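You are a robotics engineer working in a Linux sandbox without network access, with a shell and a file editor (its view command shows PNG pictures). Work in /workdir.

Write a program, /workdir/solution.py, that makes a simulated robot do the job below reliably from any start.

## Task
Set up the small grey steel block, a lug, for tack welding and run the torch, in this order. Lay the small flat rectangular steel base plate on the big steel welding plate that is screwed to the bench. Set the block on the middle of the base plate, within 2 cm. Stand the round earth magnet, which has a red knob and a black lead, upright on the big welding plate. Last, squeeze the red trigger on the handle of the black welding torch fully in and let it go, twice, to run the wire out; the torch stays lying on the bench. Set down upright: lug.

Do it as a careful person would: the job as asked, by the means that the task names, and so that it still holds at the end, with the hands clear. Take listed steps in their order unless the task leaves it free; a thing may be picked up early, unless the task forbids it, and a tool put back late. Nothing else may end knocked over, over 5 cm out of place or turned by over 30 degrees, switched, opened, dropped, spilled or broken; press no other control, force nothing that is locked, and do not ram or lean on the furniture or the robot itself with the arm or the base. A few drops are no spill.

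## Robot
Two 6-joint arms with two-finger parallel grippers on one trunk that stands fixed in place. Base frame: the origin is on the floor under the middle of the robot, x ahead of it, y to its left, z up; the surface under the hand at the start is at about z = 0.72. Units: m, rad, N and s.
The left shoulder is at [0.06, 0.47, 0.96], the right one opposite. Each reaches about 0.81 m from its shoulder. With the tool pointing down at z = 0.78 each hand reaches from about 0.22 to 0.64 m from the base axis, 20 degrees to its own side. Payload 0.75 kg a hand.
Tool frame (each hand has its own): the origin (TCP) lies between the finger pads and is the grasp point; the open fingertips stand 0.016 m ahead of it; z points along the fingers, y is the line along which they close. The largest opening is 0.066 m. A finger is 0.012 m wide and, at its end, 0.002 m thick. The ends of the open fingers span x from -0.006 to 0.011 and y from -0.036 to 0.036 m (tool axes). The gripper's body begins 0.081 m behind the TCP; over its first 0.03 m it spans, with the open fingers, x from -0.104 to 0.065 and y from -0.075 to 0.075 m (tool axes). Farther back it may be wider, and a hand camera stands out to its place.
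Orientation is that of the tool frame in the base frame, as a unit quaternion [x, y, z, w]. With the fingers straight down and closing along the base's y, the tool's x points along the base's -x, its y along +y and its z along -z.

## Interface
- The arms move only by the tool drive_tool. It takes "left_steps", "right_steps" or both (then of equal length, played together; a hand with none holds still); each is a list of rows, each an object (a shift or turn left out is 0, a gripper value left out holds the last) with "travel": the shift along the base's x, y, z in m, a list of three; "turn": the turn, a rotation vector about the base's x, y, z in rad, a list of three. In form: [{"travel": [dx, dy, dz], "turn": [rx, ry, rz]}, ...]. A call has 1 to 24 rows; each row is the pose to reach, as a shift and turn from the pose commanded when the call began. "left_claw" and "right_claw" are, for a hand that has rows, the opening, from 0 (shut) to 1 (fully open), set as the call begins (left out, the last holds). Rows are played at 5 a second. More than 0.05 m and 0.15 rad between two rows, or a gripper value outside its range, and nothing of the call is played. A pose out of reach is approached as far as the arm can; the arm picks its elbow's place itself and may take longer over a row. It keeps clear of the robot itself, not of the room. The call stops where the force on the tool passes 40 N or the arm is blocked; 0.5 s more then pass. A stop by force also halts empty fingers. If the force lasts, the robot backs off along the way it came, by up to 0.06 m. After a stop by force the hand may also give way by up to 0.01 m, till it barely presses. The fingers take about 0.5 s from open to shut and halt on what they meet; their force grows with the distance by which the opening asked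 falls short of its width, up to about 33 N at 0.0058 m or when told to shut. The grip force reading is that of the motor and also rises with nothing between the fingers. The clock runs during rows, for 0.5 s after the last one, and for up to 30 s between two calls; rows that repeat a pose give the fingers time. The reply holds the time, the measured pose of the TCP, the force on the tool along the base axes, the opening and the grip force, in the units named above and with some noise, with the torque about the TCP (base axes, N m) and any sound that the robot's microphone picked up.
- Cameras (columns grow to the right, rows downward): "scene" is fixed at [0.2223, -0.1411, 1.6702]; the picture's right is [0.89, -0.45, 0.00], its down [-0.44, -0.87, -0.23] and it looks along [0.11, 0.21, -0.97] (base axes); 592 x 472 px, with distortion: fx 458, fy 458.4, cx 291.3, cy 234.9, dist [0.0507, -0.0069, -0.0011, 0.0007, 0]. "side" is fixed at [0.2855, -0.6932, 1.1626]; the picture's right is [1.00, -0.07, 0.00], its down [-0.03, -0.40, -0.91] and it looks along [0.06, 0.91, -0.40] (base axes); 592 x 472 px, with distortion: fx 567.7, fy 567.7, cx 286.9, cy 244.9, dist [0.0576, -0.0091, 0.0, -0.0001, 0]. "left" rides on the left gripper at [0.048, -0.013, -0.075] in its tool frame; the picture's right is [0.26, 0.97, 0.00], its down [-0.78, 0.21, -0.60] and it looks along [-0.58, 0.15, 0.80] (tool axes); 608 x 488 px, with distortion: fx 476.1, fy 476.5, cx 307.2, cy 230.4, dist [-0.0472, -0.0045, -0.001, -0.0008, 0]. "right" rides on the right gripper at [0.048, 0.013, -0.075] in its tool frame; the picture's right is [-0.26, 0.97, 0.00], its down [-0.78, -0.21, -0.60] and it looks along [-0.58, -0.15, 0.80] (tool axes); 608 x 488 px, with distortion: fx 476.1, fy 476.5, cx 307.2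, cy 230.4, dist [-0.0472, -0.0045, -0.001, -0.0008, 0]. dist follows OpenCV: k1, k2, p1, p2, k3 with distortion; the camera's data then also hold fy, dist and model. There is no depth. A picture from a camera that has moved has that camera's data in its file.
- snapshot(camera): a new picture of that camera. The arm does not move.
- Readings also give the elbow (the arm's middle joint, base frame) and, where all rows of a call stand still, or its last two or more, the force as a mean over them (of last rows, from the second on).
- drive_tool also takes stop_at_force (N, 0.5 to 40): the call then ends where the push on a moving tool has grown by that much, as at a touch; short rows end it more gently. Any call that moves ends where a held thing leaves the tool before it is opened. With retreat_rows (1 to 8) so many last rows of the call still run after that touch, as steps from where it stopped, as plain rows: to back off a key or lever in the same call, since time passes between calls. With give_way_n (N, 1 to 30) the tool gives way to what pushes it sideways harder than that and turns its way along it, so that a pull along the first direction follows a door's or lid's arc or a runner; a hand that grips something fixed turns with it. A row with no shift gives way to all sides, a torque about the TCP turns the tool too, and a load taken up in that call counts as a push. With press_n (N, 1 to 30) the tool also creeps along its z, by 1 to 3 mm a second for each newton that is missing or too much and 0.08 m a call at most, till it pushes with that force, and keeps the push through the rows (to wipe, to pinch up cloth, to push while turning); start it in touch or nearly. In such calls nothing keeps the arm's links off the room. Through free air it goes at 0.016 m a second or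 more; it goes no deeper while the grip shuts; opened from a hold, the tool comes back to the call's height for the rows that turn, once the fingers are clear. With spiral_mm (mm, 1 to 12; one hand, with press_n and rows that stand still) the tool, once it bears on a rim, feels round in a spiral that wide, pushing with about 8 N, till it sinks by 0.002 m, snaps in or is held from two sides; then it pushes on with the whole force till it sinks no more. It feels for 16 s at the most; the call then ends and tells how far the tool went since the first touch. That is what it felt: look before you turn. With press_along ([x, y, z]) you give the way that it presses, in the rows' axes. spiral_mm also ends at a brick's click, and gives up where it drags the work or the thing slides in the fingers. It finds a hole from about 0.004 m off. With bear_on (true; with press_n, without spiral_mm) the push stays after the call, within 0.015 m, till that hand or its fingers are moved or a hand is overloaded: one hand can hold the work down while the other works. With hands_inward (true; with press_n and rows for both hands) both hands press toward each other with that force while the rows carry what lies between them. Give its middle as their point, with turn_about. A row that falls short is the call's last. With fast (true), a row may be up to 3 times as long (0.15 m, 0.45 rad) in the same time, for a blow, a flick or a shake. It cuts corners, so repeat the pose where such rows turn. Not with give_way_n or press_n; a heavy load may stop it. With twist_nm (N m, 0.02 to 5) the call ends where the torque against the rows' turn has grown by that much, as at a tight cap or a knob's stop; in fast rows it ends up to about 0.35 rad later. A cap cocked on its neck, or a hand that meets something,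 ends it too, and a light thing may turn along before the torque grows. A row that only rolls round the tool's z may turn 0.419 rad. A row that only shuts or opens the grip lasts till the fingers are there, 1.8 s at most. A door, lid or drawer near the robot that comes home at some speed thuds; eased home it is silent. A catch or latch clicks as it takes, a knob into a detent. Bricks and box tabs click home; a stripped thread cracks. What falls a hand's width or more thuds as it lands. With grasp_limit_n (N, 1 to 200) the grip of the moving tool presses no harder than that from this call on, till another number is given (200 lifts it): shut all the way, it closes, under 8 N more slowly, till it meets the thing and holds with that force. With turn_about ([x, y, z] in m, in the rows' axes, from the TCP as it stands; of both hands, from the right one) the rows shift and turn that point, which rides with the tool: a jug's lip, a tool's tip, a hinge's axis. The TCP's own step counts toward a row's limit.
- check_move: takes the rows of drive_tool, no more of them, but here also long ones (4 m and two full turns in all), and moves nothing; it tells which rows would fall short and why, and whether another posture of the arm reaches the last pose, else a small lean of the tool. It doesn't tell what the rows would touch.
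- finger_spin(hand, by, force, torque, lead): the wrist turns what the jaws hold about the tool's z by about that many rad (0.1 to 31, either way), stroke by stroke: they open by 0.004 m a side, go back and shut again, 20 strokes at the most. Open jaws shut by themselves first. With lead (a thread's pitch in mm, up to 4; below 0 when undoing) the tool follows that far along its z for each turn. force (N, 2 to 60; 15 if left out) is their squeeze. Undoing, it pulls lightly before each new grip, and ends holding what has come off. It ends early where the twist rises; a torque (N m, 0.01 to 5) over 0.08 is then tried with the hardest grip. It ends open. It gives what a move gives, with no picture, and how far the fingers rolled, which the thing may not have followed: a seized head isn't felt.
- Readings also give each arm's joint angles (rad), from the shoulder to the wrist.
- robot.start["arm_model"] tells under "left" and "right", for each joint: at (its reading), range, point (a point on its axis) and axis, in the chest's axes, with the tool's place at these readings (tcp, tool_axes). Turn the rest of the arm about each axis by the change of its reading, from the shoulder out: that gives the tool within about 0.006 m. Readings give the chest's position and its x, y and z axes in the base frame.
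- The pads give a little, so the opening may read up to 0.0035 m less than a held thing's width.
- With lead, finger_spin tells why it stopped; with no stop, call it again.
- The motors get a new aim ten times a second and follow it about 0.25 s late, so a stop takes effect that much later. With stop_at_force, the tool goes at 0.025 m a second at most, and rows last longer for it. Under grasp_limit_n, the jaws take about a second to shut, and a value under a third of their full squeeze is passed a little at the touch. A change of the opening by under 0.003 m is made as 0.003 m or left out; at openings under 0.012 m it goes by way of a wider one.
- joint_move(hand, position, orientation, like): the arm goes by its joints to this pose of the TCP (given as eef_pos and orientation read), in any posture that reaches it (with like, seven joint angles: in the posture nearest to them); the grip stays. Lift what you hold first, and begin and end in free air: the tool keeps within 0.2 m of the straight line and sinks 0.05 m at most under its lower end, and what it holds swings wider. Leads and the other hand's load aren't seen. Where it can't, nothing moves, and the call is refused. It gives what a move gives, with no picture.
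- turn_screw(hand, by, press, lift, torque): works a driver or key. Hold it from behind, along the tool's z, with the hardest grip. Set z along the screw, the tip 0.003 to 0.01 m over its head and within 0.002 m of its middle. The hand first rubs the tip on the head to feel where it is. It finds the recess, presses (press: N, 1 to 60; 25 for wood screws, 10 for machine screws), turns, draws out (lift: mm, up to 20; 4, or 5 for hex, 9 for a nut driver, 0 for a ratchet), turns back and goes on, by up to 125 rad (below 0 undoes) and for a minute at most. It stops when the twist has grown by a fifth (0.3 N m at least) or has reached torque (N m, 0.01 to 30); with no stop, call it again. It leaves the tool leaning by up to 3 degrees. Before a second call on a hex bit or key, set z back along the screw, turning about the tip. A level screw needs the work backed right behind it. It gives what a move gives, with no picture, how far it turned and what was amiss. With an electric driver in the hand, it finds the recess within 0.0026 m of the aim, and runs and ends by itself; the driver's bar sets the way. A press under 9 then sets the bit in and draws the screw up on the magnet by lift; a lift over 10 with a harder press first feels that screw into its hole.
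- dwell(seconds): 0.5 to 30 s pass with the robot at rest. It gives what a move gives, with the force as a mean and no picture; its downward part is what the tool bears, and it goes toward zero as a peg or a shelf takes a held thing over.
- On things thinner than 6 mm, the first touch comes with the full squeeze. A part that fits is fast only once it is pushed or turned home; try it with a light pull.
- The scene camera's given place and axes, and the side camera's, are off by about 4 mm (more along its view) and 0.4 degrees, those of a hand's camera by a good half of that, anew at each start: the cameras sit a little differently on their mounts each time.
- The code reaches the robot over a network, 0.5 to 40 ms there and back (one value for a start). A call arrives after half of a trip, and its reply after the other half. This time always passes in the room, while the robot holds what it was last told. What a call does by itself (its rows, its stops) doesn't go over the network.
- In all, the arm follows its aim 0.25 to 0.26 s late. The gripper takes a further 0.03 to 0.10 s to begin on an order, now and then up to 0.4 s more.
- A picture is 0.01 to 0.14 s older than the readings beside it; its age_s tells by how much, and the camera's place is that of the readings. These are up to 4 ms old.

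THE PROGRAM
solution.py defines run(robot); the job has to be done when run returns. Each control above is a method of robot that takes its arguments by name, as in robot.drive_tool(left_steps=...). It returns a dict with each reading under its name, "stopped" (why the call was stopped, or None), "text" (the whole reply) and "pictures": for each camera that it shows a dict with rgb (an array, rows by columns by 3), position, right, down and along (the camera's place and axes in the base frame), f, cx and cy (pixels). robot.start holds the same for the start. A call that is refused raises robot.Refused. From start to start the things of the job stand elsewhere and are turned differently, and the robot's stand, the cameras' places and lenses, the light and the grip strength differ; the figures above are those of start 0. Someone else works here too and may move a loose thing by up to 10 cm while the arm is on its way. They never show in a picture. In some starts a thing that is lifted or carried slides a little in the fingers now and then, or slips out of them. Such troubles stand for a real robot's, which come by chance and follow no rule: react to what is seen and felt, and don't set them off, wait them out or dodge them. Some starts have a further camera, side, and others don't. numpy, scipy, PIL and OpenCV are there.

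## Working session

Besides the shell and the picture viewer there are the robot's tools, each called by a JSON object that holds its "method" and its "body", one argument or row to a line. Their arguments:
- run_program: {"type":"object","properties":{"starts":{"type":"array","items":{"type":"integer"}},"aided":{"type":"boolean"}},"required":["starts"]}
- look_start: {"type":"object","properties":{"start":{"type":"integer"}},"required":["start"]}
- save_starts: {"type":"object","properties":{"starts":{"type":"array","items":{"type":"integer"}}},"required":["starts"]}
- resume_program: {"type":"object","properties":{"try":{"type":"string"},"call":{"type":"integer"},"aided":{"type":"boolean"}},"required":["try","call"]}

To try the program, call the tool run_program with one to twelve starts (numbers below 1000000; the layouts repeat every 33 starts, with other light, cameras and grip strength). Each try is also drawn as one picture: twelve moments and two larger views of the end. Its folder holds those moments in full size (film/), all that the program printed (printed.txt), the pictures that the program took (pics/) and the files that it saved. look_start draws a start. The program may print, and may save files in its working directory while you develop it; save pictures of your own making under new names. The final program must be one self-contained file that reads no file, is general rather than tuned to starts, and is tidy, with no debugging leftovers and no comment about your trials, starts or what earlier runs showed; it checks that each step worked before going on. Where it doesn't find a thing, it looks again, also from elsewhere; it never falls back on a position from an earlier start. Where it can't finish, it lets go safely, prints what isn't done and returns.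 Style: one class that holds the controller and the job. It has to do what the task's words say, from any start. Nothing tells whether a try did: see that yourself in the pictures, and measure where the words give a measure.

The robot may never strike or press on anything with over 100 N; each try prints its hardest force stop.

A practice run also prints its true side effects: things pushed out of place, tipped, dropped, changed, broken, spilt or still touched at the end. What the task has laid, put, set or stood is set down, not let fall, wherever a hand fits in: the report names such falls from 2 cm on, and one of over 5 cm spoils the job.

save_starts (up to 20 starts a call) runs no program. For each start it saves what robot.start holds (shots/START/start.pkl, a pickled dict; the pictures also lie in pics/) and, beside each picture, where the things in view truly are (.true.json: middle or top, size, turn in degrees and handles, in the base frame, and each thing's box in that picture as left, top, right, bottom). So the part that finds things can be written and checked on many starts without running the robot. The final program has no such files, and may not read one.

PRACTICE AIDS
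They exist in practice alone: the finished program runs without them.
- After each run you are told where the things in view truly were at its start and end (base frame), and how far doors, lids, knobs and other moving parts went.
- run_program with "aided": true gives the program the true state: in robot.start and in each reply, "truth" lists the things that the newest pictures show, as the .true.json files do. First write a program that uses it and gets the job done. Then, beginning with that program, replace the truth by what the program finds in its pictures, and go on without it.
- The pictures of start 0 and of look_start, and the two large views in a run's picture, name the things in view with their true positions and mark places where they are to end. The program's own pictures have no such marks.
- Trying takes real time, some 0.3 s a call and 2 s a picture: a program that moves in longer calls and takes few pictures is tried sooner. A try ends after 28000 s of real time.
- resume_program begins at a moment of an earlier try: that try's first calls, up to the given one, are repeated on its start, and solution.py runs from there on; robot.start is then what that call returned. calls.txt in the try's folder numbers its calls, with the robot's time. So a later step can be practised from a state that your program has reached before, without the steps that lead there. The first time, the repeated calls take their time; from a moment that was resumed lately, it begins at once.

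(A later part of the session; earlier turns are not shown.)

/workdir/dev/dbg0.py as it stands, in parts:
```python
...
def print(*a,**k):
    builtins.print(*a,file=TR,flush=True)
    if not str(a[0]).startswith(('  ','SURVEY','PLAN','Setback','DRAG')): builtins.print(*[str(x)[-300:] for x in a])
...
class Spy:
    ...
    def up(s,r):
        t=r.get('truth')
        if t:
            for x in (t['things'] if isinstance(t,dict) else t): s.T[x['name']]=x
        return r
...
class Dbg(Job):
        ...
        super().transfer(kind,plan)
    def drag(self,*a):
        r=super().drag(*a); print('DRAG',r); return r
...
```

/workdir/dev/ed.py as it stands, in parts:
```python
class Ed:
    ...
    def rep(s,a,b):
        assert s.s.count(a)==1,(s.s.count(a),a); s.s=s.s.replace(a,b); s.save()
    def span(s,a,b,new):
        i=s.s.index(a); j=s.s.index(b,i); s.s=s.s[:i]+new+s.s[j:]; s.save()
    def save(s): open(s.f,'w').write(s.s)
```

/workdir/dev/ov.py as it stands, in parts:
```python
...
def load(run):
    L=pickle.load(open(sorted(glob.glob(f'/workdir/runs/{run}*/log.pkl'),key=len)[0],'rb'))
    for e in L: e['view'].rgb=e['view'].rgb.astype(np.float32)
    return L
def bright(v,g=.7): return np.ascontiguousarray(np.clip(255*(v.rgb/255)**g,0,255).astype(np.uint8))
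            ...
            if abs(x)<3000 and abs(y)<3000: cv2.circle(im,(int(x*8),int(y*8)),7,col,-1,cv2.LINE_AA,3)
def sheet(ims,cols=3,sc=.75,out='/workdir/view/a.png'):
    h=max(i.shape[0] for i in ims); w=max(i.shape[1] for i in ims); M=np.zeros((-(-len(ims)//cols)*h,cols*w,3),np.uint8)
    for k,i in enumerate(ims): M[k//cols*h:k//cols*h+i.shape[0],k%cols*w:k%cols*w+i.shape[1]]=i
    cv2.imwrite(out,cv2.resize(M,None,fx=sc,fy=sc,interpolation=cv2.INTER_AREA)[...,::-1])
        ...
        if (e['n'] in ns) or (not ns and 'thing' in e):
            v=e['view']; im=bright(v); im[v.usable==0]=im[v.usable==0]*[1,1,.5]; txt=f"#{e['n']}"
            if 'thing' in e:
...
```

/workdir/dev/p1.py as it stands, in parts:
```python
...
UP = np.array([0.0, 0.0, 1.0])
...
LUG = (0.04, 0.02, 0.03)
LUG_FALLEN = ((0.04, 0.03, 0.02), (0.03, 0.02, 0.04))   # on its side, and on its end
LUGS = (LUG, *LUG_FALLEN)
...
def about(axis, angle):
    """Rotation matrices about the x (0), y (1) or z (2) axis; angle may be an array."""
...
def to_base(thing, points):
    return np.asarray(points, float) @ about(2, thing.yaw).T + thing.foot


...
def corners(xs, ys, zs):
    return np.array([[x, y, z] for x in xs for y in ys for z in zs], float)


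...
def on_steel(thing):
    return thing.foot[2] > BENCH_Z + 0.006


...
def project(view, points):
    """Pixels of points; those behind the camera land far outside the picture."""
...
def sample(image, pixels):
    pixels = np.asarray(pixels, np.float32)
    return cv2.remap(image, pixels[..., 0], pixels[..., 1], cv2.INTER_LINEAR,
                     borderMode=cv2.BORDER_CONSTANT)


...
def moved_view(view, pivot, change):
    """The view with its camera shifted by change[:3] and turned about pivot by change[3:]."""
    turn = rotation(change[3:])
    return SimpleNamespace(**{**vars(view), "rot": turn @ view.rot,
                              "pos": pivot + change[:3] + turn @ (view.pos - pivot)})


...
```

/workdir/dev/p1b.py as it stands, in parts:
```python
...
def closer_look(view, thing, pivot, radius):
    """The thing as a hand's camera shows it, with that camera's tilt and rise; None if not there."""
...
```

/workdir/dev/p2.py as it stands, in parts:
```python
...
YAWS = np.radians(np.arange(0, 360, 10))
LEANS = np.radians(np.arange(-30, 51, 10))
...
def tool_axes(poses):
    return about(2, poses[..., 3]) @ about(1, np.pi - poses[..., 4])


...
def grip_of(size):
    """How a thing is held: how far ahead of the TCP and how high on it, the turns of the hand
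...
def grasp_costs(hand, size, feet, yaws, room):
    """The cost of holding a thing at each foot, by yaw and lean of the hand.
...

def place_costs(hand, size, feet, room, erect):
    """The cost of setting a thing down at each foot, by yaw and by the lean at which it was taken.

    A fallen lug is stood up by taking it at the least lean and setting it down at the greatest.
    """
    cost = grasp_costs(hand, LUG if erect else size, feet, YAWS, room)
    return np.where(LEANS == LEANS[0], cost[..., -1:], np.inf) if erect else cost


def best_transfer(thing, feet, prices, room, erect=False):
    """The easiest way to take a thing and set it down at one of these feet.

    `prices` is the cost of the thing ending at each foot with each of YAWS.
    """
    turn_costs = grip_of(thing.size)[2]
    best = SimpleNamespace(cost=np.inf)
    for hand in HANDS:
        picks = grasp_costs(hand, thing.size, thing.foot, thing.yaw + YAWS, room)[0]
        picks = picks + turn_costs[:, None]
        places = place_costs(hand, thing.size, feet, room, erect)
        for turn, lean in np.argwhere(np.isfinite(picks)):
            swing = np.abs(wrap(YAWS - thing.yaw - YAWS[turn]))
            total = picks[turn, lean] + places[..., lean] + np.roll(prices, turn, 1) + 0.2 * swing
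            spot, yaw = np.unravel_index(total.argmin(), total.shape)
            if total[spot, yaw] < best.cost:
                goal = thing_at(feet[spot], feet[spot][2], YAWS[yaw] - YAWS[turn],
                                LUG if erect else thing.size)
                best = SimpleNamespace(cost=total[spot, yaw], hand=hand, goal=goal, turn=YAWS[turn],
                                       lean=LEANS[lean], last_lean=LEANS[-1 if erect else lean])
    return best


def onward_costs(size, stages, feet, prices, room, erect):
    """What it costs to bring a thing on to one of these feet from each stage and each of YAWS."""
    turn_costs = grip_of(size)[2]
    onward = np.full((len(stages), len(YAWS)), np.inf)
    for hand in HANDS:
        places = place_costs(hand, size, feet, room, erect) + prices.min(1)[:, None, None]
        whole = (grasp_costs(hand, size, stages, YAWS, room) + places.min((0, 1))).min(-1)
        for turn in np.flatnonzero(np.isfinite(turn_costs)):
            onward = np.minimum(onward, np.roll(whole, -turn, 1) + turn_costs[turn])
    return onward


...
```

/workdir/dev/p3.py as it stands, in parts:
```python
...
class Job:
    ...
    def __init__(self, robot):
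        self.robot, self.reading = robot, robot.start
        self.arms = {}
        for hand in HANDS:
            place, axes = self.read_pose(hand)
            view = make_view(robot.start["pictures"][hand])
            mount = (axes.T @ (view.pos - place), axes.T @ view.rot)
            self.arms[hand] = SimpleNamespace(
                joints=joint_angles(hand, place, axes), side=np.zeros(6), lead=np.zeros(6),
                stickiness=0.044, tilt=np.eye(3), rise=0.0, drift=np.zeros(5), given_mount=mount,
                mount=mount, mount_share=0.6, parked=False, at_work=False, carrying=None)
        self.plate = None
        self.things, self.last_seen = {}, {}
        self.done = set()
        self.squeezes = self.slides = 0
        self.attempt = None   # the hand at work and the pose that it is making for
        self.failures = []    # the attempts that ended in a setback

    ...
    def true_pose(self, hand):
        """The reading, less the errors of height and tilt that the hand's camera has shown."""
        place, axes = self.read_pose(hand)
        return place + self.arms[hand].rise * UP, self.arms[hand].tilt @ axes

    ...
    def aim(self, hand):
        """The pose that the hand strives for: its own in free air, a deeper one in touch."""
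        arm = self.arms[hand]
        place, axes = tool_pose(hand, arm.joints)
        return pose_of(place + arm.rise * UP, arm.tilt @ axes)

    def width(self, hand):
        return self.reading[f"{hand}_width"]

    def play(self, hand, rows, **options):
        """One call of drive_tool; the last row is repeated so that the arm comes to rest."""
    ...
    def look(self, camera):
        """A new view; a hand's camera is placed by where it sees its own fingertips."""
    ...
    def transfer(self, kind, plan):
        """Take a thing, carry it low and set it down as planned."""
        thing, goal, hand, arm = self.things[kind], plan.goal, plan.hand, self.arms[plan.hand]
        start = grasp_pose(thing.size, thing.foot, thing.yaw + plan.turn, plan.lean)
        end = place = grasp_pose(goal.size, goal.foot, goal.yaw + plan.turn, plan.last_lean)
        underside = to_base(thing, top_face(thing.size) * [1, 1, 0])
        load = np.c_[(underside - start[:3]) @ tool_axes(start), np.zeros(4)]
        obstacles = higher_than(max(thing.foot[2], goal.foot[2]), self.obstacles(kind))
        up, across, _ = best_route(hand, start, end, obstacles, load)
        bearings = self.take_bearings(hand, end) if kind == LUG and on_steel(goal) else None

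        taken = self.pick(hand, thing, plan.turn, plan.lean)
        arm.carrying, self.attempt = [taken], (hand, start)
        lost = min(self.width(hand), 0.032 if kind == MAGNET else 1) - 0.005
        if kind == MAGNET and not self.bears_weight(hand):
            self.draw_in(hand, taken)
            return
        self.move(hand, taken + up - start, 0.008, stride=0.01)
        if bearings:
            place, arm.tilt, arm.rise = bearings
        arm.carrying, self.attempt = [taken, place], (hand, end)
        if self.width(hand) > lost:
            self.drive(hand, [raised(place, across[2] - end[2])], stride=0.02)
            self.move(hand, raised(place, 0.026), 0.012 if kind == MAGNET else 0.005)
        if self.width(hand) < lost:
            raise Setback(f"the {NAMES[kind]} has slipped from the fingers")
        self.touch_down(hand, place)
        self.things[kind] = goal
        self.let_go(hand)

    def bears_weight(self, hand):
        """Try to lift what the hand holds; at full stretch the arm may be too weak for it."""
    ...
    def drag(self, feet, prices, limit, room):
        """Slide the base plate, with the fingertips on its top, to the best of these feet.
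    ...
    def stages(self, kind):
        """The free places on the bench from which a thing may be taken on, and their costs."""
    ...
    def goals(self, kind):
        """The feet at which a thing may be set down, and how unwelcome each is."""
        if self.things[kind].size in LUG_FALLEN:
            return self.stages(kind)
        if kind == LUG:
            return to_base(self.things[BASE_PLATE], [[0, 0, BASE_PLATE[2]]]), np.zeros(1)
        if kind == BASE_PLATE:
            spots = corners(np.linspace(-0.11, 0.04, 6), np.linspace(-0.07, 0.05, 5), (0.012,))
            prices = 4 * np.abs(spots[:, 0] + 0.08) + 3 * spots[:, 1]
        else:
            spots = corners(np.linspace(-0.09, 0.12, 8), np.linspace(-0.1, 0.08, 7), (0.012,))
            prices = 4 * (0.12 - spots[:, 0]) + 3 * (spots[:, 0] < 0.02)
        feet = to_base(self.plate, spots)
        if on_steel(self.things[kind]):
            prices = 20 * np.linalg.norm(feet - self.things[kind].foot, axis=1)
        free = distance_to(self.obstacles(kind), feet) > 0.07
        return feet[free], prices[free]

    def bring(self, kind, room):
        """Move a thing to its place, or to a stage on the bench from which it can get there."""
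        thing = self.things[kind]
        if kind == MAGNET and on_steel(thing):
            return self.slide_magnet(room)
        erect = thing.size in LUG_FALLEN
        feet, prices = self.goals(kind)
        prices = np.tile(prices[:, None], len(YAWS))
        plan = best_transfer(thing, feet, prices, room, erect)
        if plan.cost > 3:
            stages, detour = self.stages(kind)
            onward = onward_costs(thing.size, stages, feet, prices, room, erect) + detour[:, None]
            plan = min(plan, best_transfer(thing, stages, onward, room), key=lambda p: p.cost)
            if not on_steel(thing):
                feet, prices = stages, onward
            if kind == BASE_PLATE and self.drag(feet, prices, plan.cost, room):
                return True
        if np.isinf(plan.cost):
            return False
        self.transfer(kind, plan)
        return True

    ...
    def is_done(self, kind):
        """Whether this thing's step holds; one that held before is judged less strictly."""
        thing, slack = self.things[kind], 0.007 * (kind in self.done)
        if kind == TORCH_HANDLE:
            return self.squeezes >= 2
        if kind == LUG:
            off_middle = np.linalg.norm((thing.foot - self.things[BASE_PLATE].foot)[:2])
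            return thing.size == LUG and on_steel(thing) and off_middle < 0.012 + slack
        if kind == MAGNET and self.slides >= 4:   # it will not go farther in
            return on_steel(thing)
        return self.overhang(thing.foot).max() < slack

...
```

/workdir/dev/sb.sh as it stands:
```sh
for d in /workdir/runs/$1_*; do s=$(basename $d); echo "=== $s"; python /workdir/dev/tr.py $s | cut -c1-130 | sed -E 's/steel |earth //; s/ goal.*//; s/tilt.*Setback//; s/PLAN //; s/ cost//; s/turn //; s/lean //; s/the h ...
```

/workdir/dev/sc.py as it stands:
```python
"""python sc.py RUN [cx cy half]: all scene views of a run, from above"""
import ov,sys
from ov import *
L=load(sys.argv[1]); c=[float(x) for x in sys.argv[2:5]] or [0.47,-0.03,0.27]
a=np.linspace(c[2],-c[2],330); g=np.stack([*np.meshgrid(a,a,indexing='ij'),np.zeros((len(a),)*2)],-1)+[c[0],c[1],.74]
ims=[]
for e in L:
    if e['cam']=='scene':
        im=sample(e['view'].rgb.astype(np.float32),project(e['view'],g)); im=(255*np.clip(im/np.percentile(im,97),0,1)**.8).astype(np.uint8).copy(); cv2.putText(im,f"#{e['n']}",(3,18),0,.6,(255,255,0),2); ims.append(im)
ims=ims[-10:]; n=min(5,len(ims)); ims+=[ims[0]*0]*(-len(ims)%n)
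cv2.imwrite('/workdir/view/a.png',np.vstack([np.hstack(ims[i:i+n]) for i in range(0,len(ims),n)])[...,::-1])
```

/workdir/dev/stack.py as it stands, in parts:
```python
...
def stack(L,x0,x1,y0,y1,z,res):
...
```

```bash
cd /workdir/dev; bash sb.sh 034 | cut -c1-200; python tr.py 034_start97 38 110 s | grep -v "SURVEY #" | cut -c1-150
```

```text
=== 034_start68
base plate left 1.1 0 -10; 
    17 l 277,17,733 68,-10 d1,2,5 F-9,19,16 e1.32 w66 T !! row 1 the force on the t
base plate left 1.2 180 10; 
    #33 sight (274,5,720) 67.4 -> None share 0.20 : unseen
DRAG False; base plate right 2.8 0 0; base plate left 1.2 0 -10; 
    95 l 280,-12,795 84,-11 d-1,0,-35 F-3,4,0 e1.21 w0 !! row 18 the held thing lef
base plate left 1.4 180 10; lug left 1.5 270 20; magnet right 15.0 10 50; draw in; magnet right 12.5 10 40; magnet left 1.0 170 -30; 
=== 034_start69
DRAG False; base plate right 3.8 180 -10; base plate left -0.1 180 0; lug left 1.4 180 0; magnet left 2.5 300 40; 
=== 034_start70
DRAG False; base plate right 2.3 0 0; base plate left 0.5 0 -10; lug left 1.6 90 20; magnet right 7.4 20 50; 
=== 034_start71
base plate left -0.2 180 0; lug left 0.2 180 -10; magnet left 2.2 340 40; 
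=== 034_start72
base plate left -0.1 180 0; lug left 0.2 180 0; magnet left 6.5 330 50; 
=== 034_start73
base plate left -0.1 0 0; lug left 0.1 180 0; magnet right 3.5 350 50; 
=== 034_start76
base plate left 2.0 180 10; lug left 0.0 180 0; magnet left 4.9 300 50; 
=== 034_start80
base plate left 2.5 0 -10; lug left 0.1 180 0; magnet right 14.9 10 50; magnet left 0.3 100 -10; 
=== 034_start81
base plate left 2.2 0 0; lug left 0.2 0 10; magnet left 6.7 300 50; draw in; magnet left 2.8 340 40; 
=== 034_start82
base plate left 0.8 0 -10; 
    12 l 286,62,733 94,-10 d-1,1,4 F-9,18,14 e1.54 w66 T !! row 1 the force on the t
base plate left 0.9 180 10; lug left 0.6 180 10; 
    #54 sight (427,246,720) 152.3 -> None share 0.43 : unseen
lug left 0.7 180 10; magnet right 12.8 10 40; magnet left 3.5 280 50; 
=== 034_start86
base plate left 0.7 0 10; lug left 0.7 180 -10; magnet right 14.1 10 50; magnet left 0.7 330 20; 
=== 034_start97
base plate left 0.2 180 0; lug left 0.1 180 0; 
    55 l 543,342,800 200,0 d-204,-153,2 F3,0,0 e1.71 w0 !! row 1 the held thing lef
lug left 3.4 270 -30; lug left 0.2 180 0; magnet right 11.3 10 40; magnet left 0.5 160 -20; DRAG False; 
    #203 sight (507,78,732) 135.0 -> None share 0.41 : unseen
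42 l 583,362,880 200,0 d-2,1,0 F-18,3,-0 e0.90 w66
#43 sight (553,351,732) 112.5 -> (546,343,732) 109.8 share 0.77 tilt [ 0. -1.4 -0. ] rise 2.4
47 l 360,197,835 195,0 d1,-0,1 F13,-10,-5 e1.64 w66
#48 sight (339,191,720) 15.0 -> (330,188,720) 17.5 share 0.84 tilt [-0.2 -1.4 0. ] rise 5.9
49 l 327,188,792 198,0 d1,-0,1 F3,-2,6 e1.74 w66
#50 sight (330,188,720) 17.5 -> (332,190,720) 17.6 share 0.88 tilt [-0.5 -1.5 0. ] rise 2.7
51 l 328,189,780 198,0 d-1,-1,-0 F1,-1,6 e1.75 w66
52 l 328,189,750 198,0 d-0,1,-0 F-8,7,6 e1.75 w66
#53 fingers 0.0 w 19.3 grip 32.9 at (329,188,749) -162.7 -0.0
54 l 329,189,800 -163,-0 d1,1,-2 F-0,-0,-11 e1.74 w21
55 l 543,342,800 200,0 d-204,-153,2 F3,0,0 e1.71 w0
!! row 1 the held thing lef
56 l 339,190,804 -162,-0 d-0,-0,0 F-4,4,-2 e1.71 w0 T
#57 fingers 1.0 w 65.9 grip 0.1 at (339,188,804) -162.4 -0.3
58 l 339,189,864 -162,-0 d-2,1,-3 F0,0,-10 e1.67 w66
59 l 0,210,970 -103,0 d1,0,-1 F-2,-11,0 e1.96 w66
61 l 302,156,841 280,-10 d-1,1,1 F-2,1,4 e1.55 w66
#62 sight (306,131,720) 105.0 -> (297,129,720) 110.0 share 1.00 tilt [-0.1 -0.2 -0. ] rise 4.7
SURVEY inspect (306,131,720) 105.0 ('(297,129,720) 110.0', (0.04, 0.03, 0.02), array([-109, 321.6]))
PLAN steel lug left cost 3.4 turn 270 lean -30 goal (370,160,720) -240.0
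63 l 326,140,826 380,-30 d2,-1,0 F-11,8,3 e1.37 w66
#64 sight (297,129,720) 110.0 -> (297,126,720) 109.5 share 1.00 tilt [ 0.3 -1.1 -0. ] rise 0.5
65 l 327,137,776 380,-30 d0,0,1 F-10,7,5 e1.37 w66
#66 sight (297,126,720) 109.5 -> (299,127,720) 109.5 share 1.00 tilt [ 0.6 -1.9 -0. ] rise -0.4
67 l 322,135,765 380,-30 d0,-0,-1 F-2,4,5 e1.38 w66
68 l 308,130,739 380,-30 d-1,0,0 F3,-0,5 e1.41 w66
#69 fingers 0.0 w 39.5 grip 32.9 at (307,130,739) 19.6 -30.1
70 l 307,130,781 20,-30 d-0,0,-3 F12,-10,-11 e1.42 w40
71 l 368,159,781 30,50 d-1,-1,1 F2,-1,3 e1.57 w40
72 l 368,159,777 30,50 d-1,1,-1 F-5,11,5 e1.57 w40
73 l 368,159,759 30,50 d0,-1,1 F-6,10,6 e1.55 w40 T
74 l 368,159,754 30,50 d0,-1,2 F-6,9,6 e1.55 w40 T
75 l 368,159,749 30,50 d0,-1,1 F-6,10,7 e1.55 w40 T
76 l 368,159,744 30,50 d1,-1,2 F-6,10,6 e1.54 w40 T
77 l 368,159,739 30,50 d2,-3,7 F-8,12,14 e1.53 w40 T
78 l 368,159,741 30,50 d3,-3,5 F4,-10,-9 e1.53 w40 T
#79 fingers 1.0 w 65.9 grip 0.0 at (370,155,746) 29.8 50.5
80 l 370,156,806 30,50 d1,-1,2 F5,-10,-10 e1.57 w66
82 l 0,210,970 -103,0 d1,0,-0 F-3,-12,-1 e1.96 w66
84 l 372,177,841 280,-10 d0,-0,3 F-10,10,2 e1.40 w66
#85 sight (375,152,720) 120.0 -> (366,151,720) 118.1 share 1.00 tilt [0.3 0.4 0. ] rise 5.3
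SURVEY inspect (375,152,720) 120.0 ('(366,151,720) 118.1', (0.04, 0.02, 0.03), array([-142, 231.7]))
PLAN steel lug left cost 0.2 turn 180 lean 0 goal (553,349,740) 120.0
87 l 538,376,880 300,0 d-1,1,-1 F-8,2,2 e1.19 w66
#88 sight (553,349,732) 105.0 -> (544,346,732) 110.1 share 0.95 tilt [ 0.9 -0.1 0. ] rise 3.4
90 l 356,170,835 298,0 d1,0,-1 F12,-11,-6 e1.57 w66
#91 sight (366,151,720) 118.1 -> (369,152,720) 117.9 share 1.00 tilt [ 0.7 -0.6 0. ] rise 5.3
92 l 371,149,792 298,0 d1,0,1 F-9,10,5 e1.48 w66
#93 sight (369,152,720) 117.9 -> (369,152,720) 118.0 share 1.00 tilt [ 0.7 -1. 0. ] rise 3.1
94 l 372,149,780 298,0 d0,-1,-0 F-8,7,5 e1.47 w66
95 l 372,149,750 298,0 d-1,2,-1 F0,1,6 e1.48 w66
#96 fingers 0.0 w 19.3 grip 32.9 at (370,151,748) -62.2 -0.3
97 l 371,151,799 -62,-0 d1,0,-2 F-1,-0,-11 e1.47 w19
99 l 546,343,800 300,0 d-2,-0,1 F2,-1,4 e1.19 w19
100 l 546,343,796 300,0 d2,-1,0 F1,-0,3 e1.17 w19
102 l 546,343,778 300,0 d-2,1,-2 F-11,2,2 e1.19 w19 T
103 l 546,343,773 -60,0 d-2,1,-2 F-12,3,3 e1.19 w19 T
104 l 546,343,768 -60,0 d-0,0,3 F-3,1,9 e1.19 w19 T
105 l 546,343,763 -60,0 d1,-0,8 F-11,3,14 e1.18 w19 T
106 l 546,343,765 -60,0 d2,-0,6 F10,-2,8 e1.18 w19 T
#107 fingers 1.0 w 65.5 grip 0.0 at (548,342,770) -59.8 0.5
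109 l 549,343,831 -60,0 d0,-0,2 F3,-2,-7 e1.15 w66
```

```bash
cd /workdir/dev; python - <<'EOF'
import ov
from ov import *
L=load('034_start97')
ims=[]
for e in L:
    if e['n'] in (48,50,62,64,66,85,91,93):
        v=e['view']; t=e['thing']; c=project(v,to_base(t,[0,0,.015])); im=bright(v)
        x,y=int(np.clip(c[0],130,478)),int(np.clip(c[1],130,358)); im=cv2.resize(im[y-130:y+130,x-130:x+130],None,fx=1.3,fy=1.3,interpolation=cv2.INTER_CUBIC)
        im=(255*np.clip(im/160.,0,1)).astype(np.uint8)
        cv2.putText(im,f"#{e['n']}",(5,25),0,.8,(0,255,255),2); ims.append(im)
cv2.imwrite('/workdir/view/a.png',np.vstack([np.hstack(ims[:4]),np.hstack(ims[4:8])])[...,::-1])
EOF
```

```text
(no output)
```

View /workdir/view/a.png

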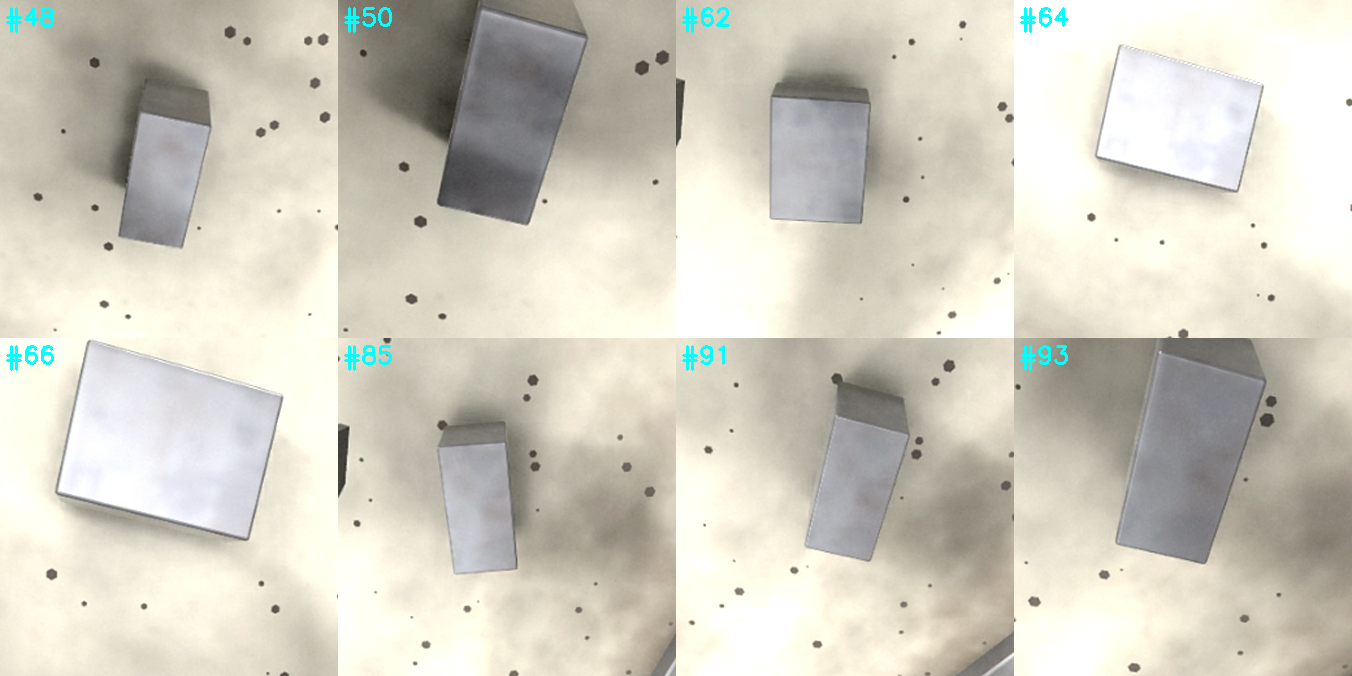

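```bash
cd /workdir/dev; cat > t46.py <<'EOF'
"""collect rectified top faces of the lug from hand views"""
import ov,glob,pickle,os
from ov import *
out=[]
for d in sorted(glob.glob('/workdir/runs/03[234]_start*')):
    run=os.path.basename(d); L=load(run)
    for e in L:
        t=e.get('thing')
        if t is None or t.size not in LUGS: continue
        v=e['view']; v.rgb=v.rgb.astype(np.float32)
        r=ov.closer_look(v,t,e['pose'][0],e['radius'])
        if r is None: continue
        seen,turn,rise=r
        v2=moved_view(v,e['pose'][0],np.r_[0,0,rise,Rotation.from_matrix(turn).as_rotvec()])
        s=seen.size; g=np.stack([*np.meshgrid(np.linspace(-.5,.5,80)*s[0],np.linspace(-.5,.5,40)*s[1]),np.full((40,80),s[2])],-1)
        px=project(v2,to_base(seen,g))
        out.append(dict(run=run,n=e['n'],size=s,steel=on_steel(seen),yaw=seen.yaw,rgb=sample(v.rgb,px),free=sample(v.usable,px),dist=np.linalg.norm(v.pos-seen.foot),radius=e['radius']))
pickle.dump(out,open('/tmp/faces.pkl','wb')); print(len(out))
EOF
time python t46.py; python - <<'EOF'
import pickle,numpy as np,cv2
F=[f for f in pickle.load(open('/tmp/faces.pkl','rb')) if f['size']==(.04,.02,.03)]
runs=sorted({f['run'] for f in F}); rows=[]
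for r in runs:
    if r[:3]=='032': continue
    ims=[]
    for f in [f for f in F if f['run']==r][:11]:
        l=np.log(cv2.GaussianBlur(f['rgb'],(0,0),2)+4); c=l[...,2]-l[...,0]; c=c-np.median(c[6:-6,6:-6])
        im=np.clip(128+c*2500,0,255).astype(np.uint8); im=cv2.resize(np.dstack([im]*3),(104,52)); cv2.putText(im,str(f['n']),(1,10),0,.35,(255,255,0),1); ims.append(np.pad(im,((1,1),(1,1),(0,0))))
    lab=np.zeros((54,90,3),np.uint8); cv2.putText(lab,r[1:3]+'_'+r[9:],(1,30),0,.6,(255,255,255),1)
    rows.append(np.hstack([lab]+ims+[ims[0]*0]*(11-len(ims))))
cv2.imwrite('/workdir/view/a.png',np.vstack(rows)[...,::-1])
EOF
```

```text
248
real	5m26.762s
user	5m20.877s
sys	0m5.491s
```

View /workdir/view/a.png

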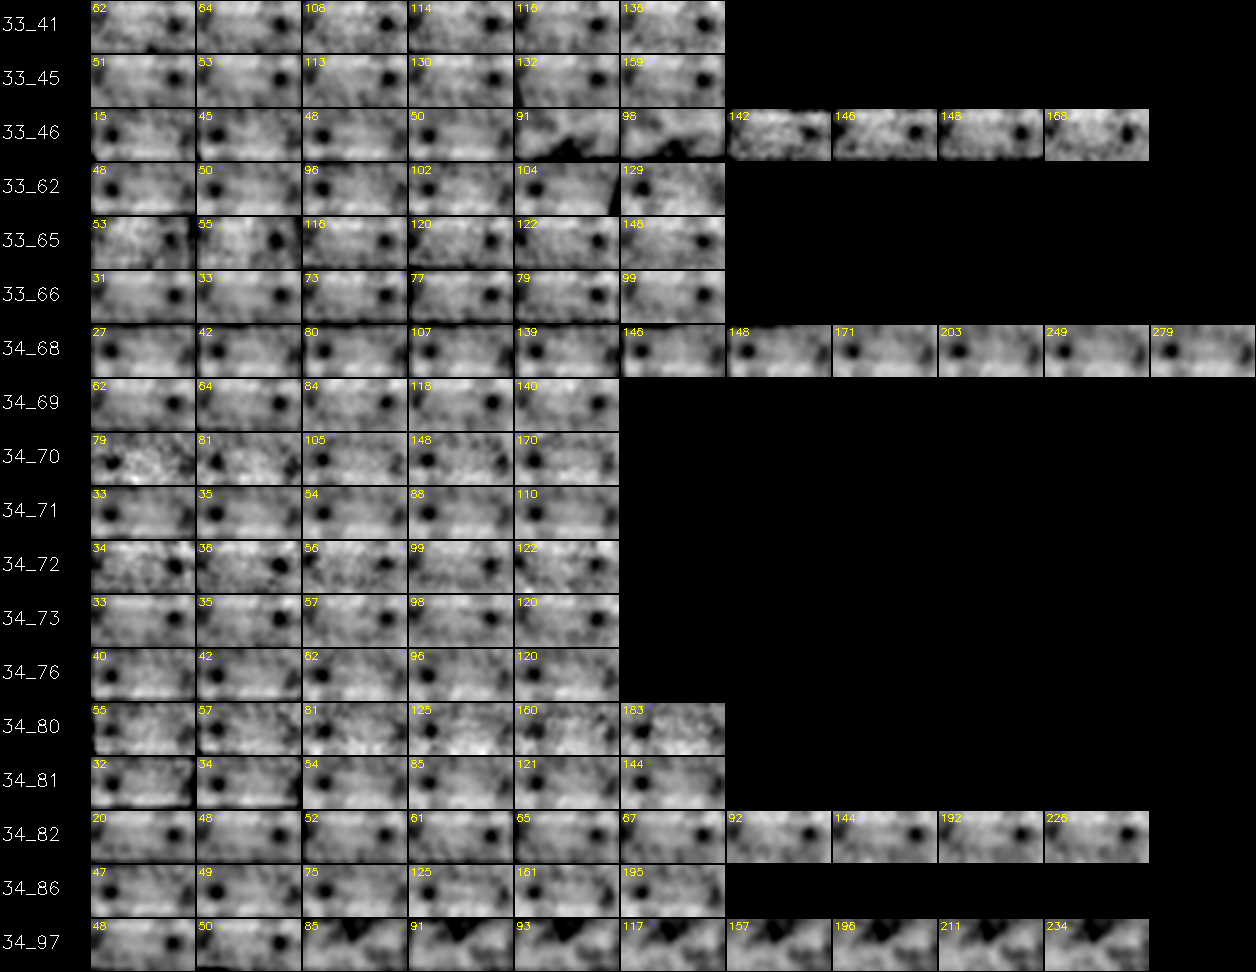

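```bash
cd /workdir/dev; python - <<'EOF'
import pickle,numpy as np,cv2,itertools
F=[f for f in pickle.load(open('/tmp/faces.pkl','rb')) if f['size']==(.04,.02,.03) and not (f['run']=='033_start46' and f['n'] in (91,98))]
for blur,mx,my in ((2,6,6),(3,8,8),(3,6,5),(4,8,7)):
    def marks(f):
        l=np.log(f['rgb'][my:-my,mx:-mx]+6); c=cv2.GaussianBlur(l[...,2]-l[...,0],(0,0),blur); c=c-c.mean(); return c/np.linalg.norm(c)
    for f in F: f['m']=marks(f); f['bottom']=f['run']=='034_start97' and f['n']>60
    like=lambda a,b: max((a*b).sum(),(a*b[::-1,::-1]).sum())
    same,diff=[],[]
    for r in sorted({f['run'] for f in F}):
        R=[f for f in F if f['run']==r and not f['bottom']]
        ref=R[:2]
        same+=[(max(like(f['m'],g['m']) for g in ref),r,f['n']) for f in R[2:]]
        diff+=[max(like(f['m'],g['m']) for g in ref) for f in F if f['bottom']]
    same.sort(); print(blur,mx,my,len(same),'same low',[(round(float(s),2),r[-2:],n) for s,r,n in same[:6]],'median',round(same[len(same)//2][0],2),'diff',np.percentile(diff,[50,95,100]).round(2))
EOF
```

```text
2 6 6 148 same low [(0.73, '65', 122), (0.74, '65', 120), (0.8, '65', 116), (0.8, '65', 146), (0.86, '70', 148), (0.87, '70', 105)] median 0.95 diff [-0.03  0.02  0.06]
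3 8 8 148 same low [(0.77, '65', 122), (0.8, '65', 120), (0.84, '65', 116), (0.85, '65', 146), (0.86, '70', 148), (0.88, '70', 105)] median 0.97 diff [-0.16 -0.09 -0.  ]
3 6 5 148 same low [(0.75, '65', 122), (0.75, '65', 120), (0.8, '65', 116), (0.8, '65', 146), (0.9, '70', 105), (0.9, '70', 148)] median 0.97 diff [-0.01  0.05  0.09]
4 8 7 148 same low [(0.77, '65', 122), (0.8, '65', 120), (0.83, '65', 116), (0.85, '65', 146), (0.9, '70', 105), (0.9, '70', 148)] median 0.97 diff [-0.15 -0.07  0.  ]
```

```bash
cd /workdir/dev; python - <<'EOF'
from ed import Ed
e=Ed('p1b.py')
e.s+='''

def mottling(view, lug):
    """The faint pattern of rust on the lug's upper face, whatever the shadows, as a unit vector."""
    grid = corners(np.linspace(-0.4, 0.4, 64), np.linspace(-0.32, 0.32, 26), (1,)) * lug.size
    light = np.log(sample(view.rgb, project(view, to_base(lug, grid).reshape(64, 26, 3))) + 6)
    pattern = cv2.GaussianBlur(light[..., 2] - light[..., 0], (0, 0), 3.0).ravel()
    return (pattern - pattern.mean()) / (pattern.std() * np.sqrt(len(pattern)) + 1e-9)
'''
e.save()
e=Ed('p2.py')
e.span('def place_costs(','def best_transfer','''def tipping(lug, up):
    """How to tip a lug whose top points along `up`: into which size, and by which turns of the hand.

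    Tipping brings up the face that lies ahead of the hand. None for a lug that stands right.
    """
    turns = grip_of(lug.size)[2]
    if lug.size in LUG_FALLEN:
        ahead = about(2, lug.yaw + YAWS)[..., 0]
        return SimpleNamespace(into=LUG, turns=np.where(ahead @ up > -0.5, turns, np.inf))
    if up[2] < -0.5:
        return SimpleNamespace(into=LUG_FALLEN[0], turns=grip_of(LUG_FALLEN[0])[2])
    return None


def place_costs(hand, size, feet, room, tip):
    """The cost of setting a thing down at each foot, by yaw and by the lean at which it was taken.

    A lug is tipped by taking it at the least lean and setting it down at the greatest.
    """
    cost = grasp_costs(hand, tip.into if tip else size, feet, YAWS, room)
    return np.where(LEANS == LEANS[0], cost[..., -1:], np.inf) if tip else cost


''')
e.rep('def best_transfer(thing, feet, prices, room, erect=False):','def best_transfer(thing, feet, prices, room, tip=None):')
e.rep('    turn_costs = grip_of(thing.size)[2]\n','    turn_costs = tip.turns if tip else grip_of(thing.size)[2]\n')
e.rep('place_costs(hand, thing.size, feet, room, erect)','place_costs(hand, thing.size, feet, room, tip)')
e.rep('LUG if erect else thing.size)','tip.into if tip else thing.size)')
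e.rep('LEANS[-1 if erect else lean]','LEANS[-1 if tip else lean]')
e.rep('def onward_costs(size, stages, feet, prices, room, erect):','def onward_costs(size, stages, feet, prices, room, tip):')
e.rep('    turn_costs = grip_of(size)[2]\n    onward','    turn_costs = tip.turns if tip else grip_of(size)[2]\n    onward')
e.rep('place_costs(hand, size, feet, room, erect) +','place_costs(hand, size, feet, room, tip) +')
e=Ed('p3.py')
e.rep('''        self.done = set()
''','''        self.lug_tops, self.lug_up = [], UP   # how the lug's top looks, and where it points
        self.done = set()
''')
e.rep('''        arm = self.arms[hand]
        seen = closer_look(self.look(hand), thing, self.true_pose(hand)[0], radius)
        if seen is None:
            return None
        thing, turn, rise = seen
        arm.tilt, arm.rise = turn @ arm.tilt, arm.rise + rise
        return thing
''','''        arm, view, pivot = self.arms[hand], self.look(hand), self.true_pose(hand)[0]
        seen = closer_look(view, thing, pivot, radius)
        if seen is None:
            return None
        thing, turn, rise = seen
        arm.tilt, arm.rise = turn @ arm.tilt, arm.rise + rise
        if thing.size == LUG:
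            error = np.r_[rise * UP, Rotation.from_matrix(turn).as_rotvec()]
            self.note_top(mottling(moved_view(view, pivot, error), thing))
        return thing

    def note_top(self, pattern):
        """Learn the lug's top from the first looks, to tell it from its underside after a fall."""
        if len(self.lug_tops) < 2:
            self.lug_tops.append(pattern)
        likeness = max(top @ way for top in self.lug_tops for way in (pattern, pattern[::-1]))
        in_doubt = self.failures or self.lug_up[2] < 0.9
        self.lug_up = -UP if in_doubt and likeness < 0.4 else UP
''')
e.rep('''        self.things[kind] = goal
''','''        self.things[kind] = goal
        if kind == LUG:
            self.lug_up = tool_axes(end) @ tool_axes(start).T @ self.lug_up
''')
e.rep('''        if self.things[kind].size in LUG_FALLEN:
            return self.stages(kind)
''','')
e.rep('''        erect = thing.size in LUG_FALLEN
        feet, prices = self.goals(kind)
''','''        tip = tipping(thing, self.lug_up) if kind == LUG else None
        feet, prices = self.stages(kind) if tip else self.goals(kind)
''')
e.rep('best_transfer(thing, feet, prices, room, erect)','best_transfer(thing, feet, prices, room, tip)')
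e.rep('prices, room, erect) + detour','prices, room, tip) + detour')
e.rep('''            return thing.size == LUG and on_steel(thing) and off_middle < 0.012 + slack
''','''            upright = tipping(thing, self.lug_up) is None
            return upright and on_steel(thing) and off_middle < 0.012 + slack
''')
e=Ed('dbg0.py')
e.rep("    def drag(self,*a):","    def note_top(self,p):\n        super().note_top(p); print('  top',round(max(t@w for t in self.lug_tops for w in (p,p[::-1])),2),self.lug_up)\n    def drag(self,*a):")
EOF
grep -n erect p*.py; python tr.py 034_start80 88 175 | cut -c1-110 | grep -v "^#.*sight (5[45]" | head -70; python sc.py 034_start80 0.48 -0.05 0.24
```

```text
#88 sight (603,-48,720) 0.0 -> (597,-54,720) -0.0 share 1.00 tilt [-0.5 0.7 0. ] rise 6.3
90 r 563,-60,807 10,50 d-0,2,-0 F2,2,5 e1.06 w66
93 r 585,-57,779 10,50 d-0,-2,-2 F-1,-1,6 e0.95 w66
#94 sight (597,-54,720) -0.0 -> (601,-55,720) -0.0 share 0.91 tilt [-0.5 0.7 -0. ] rise 1.4
96 r 598,-56,767 10,50 d1,1,1 F1,1,5 e0.85 w66
#97 sight (601,-55,720) -0.0 -> (601,-55,720) -0.0 share 0.91 tilt [-0.5 0.4 -0. ] rise 1.4
98 r 601,-55,763 10,50 d-0,0,-1 F-4,-3,5 e0.83 w66
#99 fingers 0.0 w 37.3 grip 27.9 at (600,-55,761) 10.4 49.9
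101 r 601,-55,789 10,50 d-1,-4,-9 F2,2,-4 e0.86 w37 T
105 r 552,-64,791 10,50 d0,3,0 F8,7,-4 e1.12 w37
108 r 400,70,793 30,50 d3,-5,-3 F6,2,-2 e1.15 w37
109 r 400,70,789 30,50 d1,3,6 F3,1,1 e1.14 w37
111 r 400,70,771 30,50 d-2,0,2 F2,3,2 e1.14 w37 T
112 r 400,70,766 30,50 d-2,-0,0 F2,0,2 e1.14 w37 T
113 r 400,70,761 30,50 d-2,0,3 F2,-0,3 e1.14 w38 T
114 r 400,70,756 30,50 d-1,2,7 F-0,-0,5 e1.13 w38 T
115 r 400,70,758 30,50 d-1,2,5 F2,2,-3 e1.13 w38 T
#116 fingers 1.0 w 65.9 grip 0.1 at (397,73,763) 30.3 50.6
118 r 397,73,824 30,51 d-4,2,3 F3,7,1 e1.16 w66
120 r 0,-210,970 103,0 d1,1,3 F-3,14,0 e1.95 w66
123 l 515,363,855 350,0 d-1,0,0 F-16,4,0 e1.33 w66
PLAN earth magnet left cost 0.3 turn 100 lean -10 goal (514,191,732) 10.0
129 l 410,58,875 100,-10 d-0,0,-0 F-8,8,1 e1.07 w66
#130 sight (408,69,720) 0.0 -> (393,62,720) -0.0 share 0.97 tilt [1.2 2.2 0. ] rise -0.6
132 l 393,67,820 100,-10 d0,-0,1 F3,-3,5 e1.22 w66
133 l 393,67,782 100,-10 d-0,0,0 F3,-2,5 e1.24 w66
#134 sight (393,62,720) -0.0 -> (398,66,720) -0.0 share 0.97 tilt [1.7 1.6 0. ] rise -1.4
135 l 398,71,766 100,-10 d0,-0,-0 F1,-2,5 e1.24 w66
#136 sight (398,66,720) -0.0 -> (400,67,720) -0.0 share 0.97 tilt [1.9 1.1 0. ] rise -2.1
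137 l 399,72,760 100,-10 d0,-1,1 F-9,8,5 e1.23 w66
#138 fingers 0.0 w 37.5 grip 28.2 at (400,70,760) 99.9 -10.4
139 l 400,70,788 100,-10 d0,-0,-4 F4,-6,-13 e1.23 w38 T
140 l 400,70,802 100,-10 d-1,1,-0 F4,-4,-13 e1.23 w38
142 l 513,196,802 110,-10 d-6,-8,1 F-2,-5,2 e1.18 w38
143 l 513,196,798 110,-10 d0,-3,0 F-3,-8,0 e1.17 w38
145 l 513,196,780 110,-10 d0,-1,1 F-0,-8,2 e1.18 w38 T
146 l 513,196,775 110,-10 d0,-0,1 F-2,-7,2 e1.18 w38 T
147 l 513,196,770 110,-10 d2,-1,4 F-9,-4,5 e1.17 w38 T
148 l 513,196,765 110,-10 d3,-1,8 F-5,-6,9 e1.17 w38 T
149 l 513,196,767 110,-10 d3,-1,7 F-2,-6,2 e1.17 w38 T
#150 fingers 1.0 w 65.6 grip 0.0 at (520,204,773) 110.5 -10.0
152 l 521,204,833 110,-10 d8,11,6 F-5,2,-6 e1.12 w66
155 l 0,210,970 -103,0 d-1,-1,-4 F-1,-11,-2 e1.97 w66
158 l 519,365,855 350,0 d0,1,1 F-17,4,-0 e1.31 w66
162 l 0,210,970 -103,0 d-1,-1,-0 F-2,-14,-0 e1.95 w66
165 r 438,-138,832 284,0 d0,-0,1 F3,3,5 e1.15 w66
#166 sight (443,-158,720) 283.9 -> (430,-160,720) 283.0 share 0.96 tilt [-0.2 0.7 -0. ] rise -0.5
167 r 432,-164,789 283,0 d0,1,0 F3,3,6 e1.29 w66
#168 sight (430,-160,720) 283.0 -> (432,-160,720) 282.7 share 0.98 tilt [-0.6 1.1 -0. ] rise -0.4
169 r 434,-165,777 283,0 d-0,-0,0 F2,2,5 e1.30 w66
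170 r 434,-165,747 283,0 d-0,-1,-1 F-10,-7,4 e1.30 w66
#171 fingers 0.0 w 37.0 grip 27.7 at (433,-165,746) -77.5 -0.1 click
#172 fingers 1.0 w 65.9 grip 0.0 at (433,-165,746) -77.5 0.1
#173 fingers 0.0 w 37.0 grip 28.6 at (433,-165,746) -77.3 -0.1 click
#174 fingers 1.0 w 65.9 grip 0.1 at (433,-165,746) -77.3 0.0
#175 fingers 1.0 w 65.9 grip 0.0 at (433,-165,746) -77.3 0.0
```

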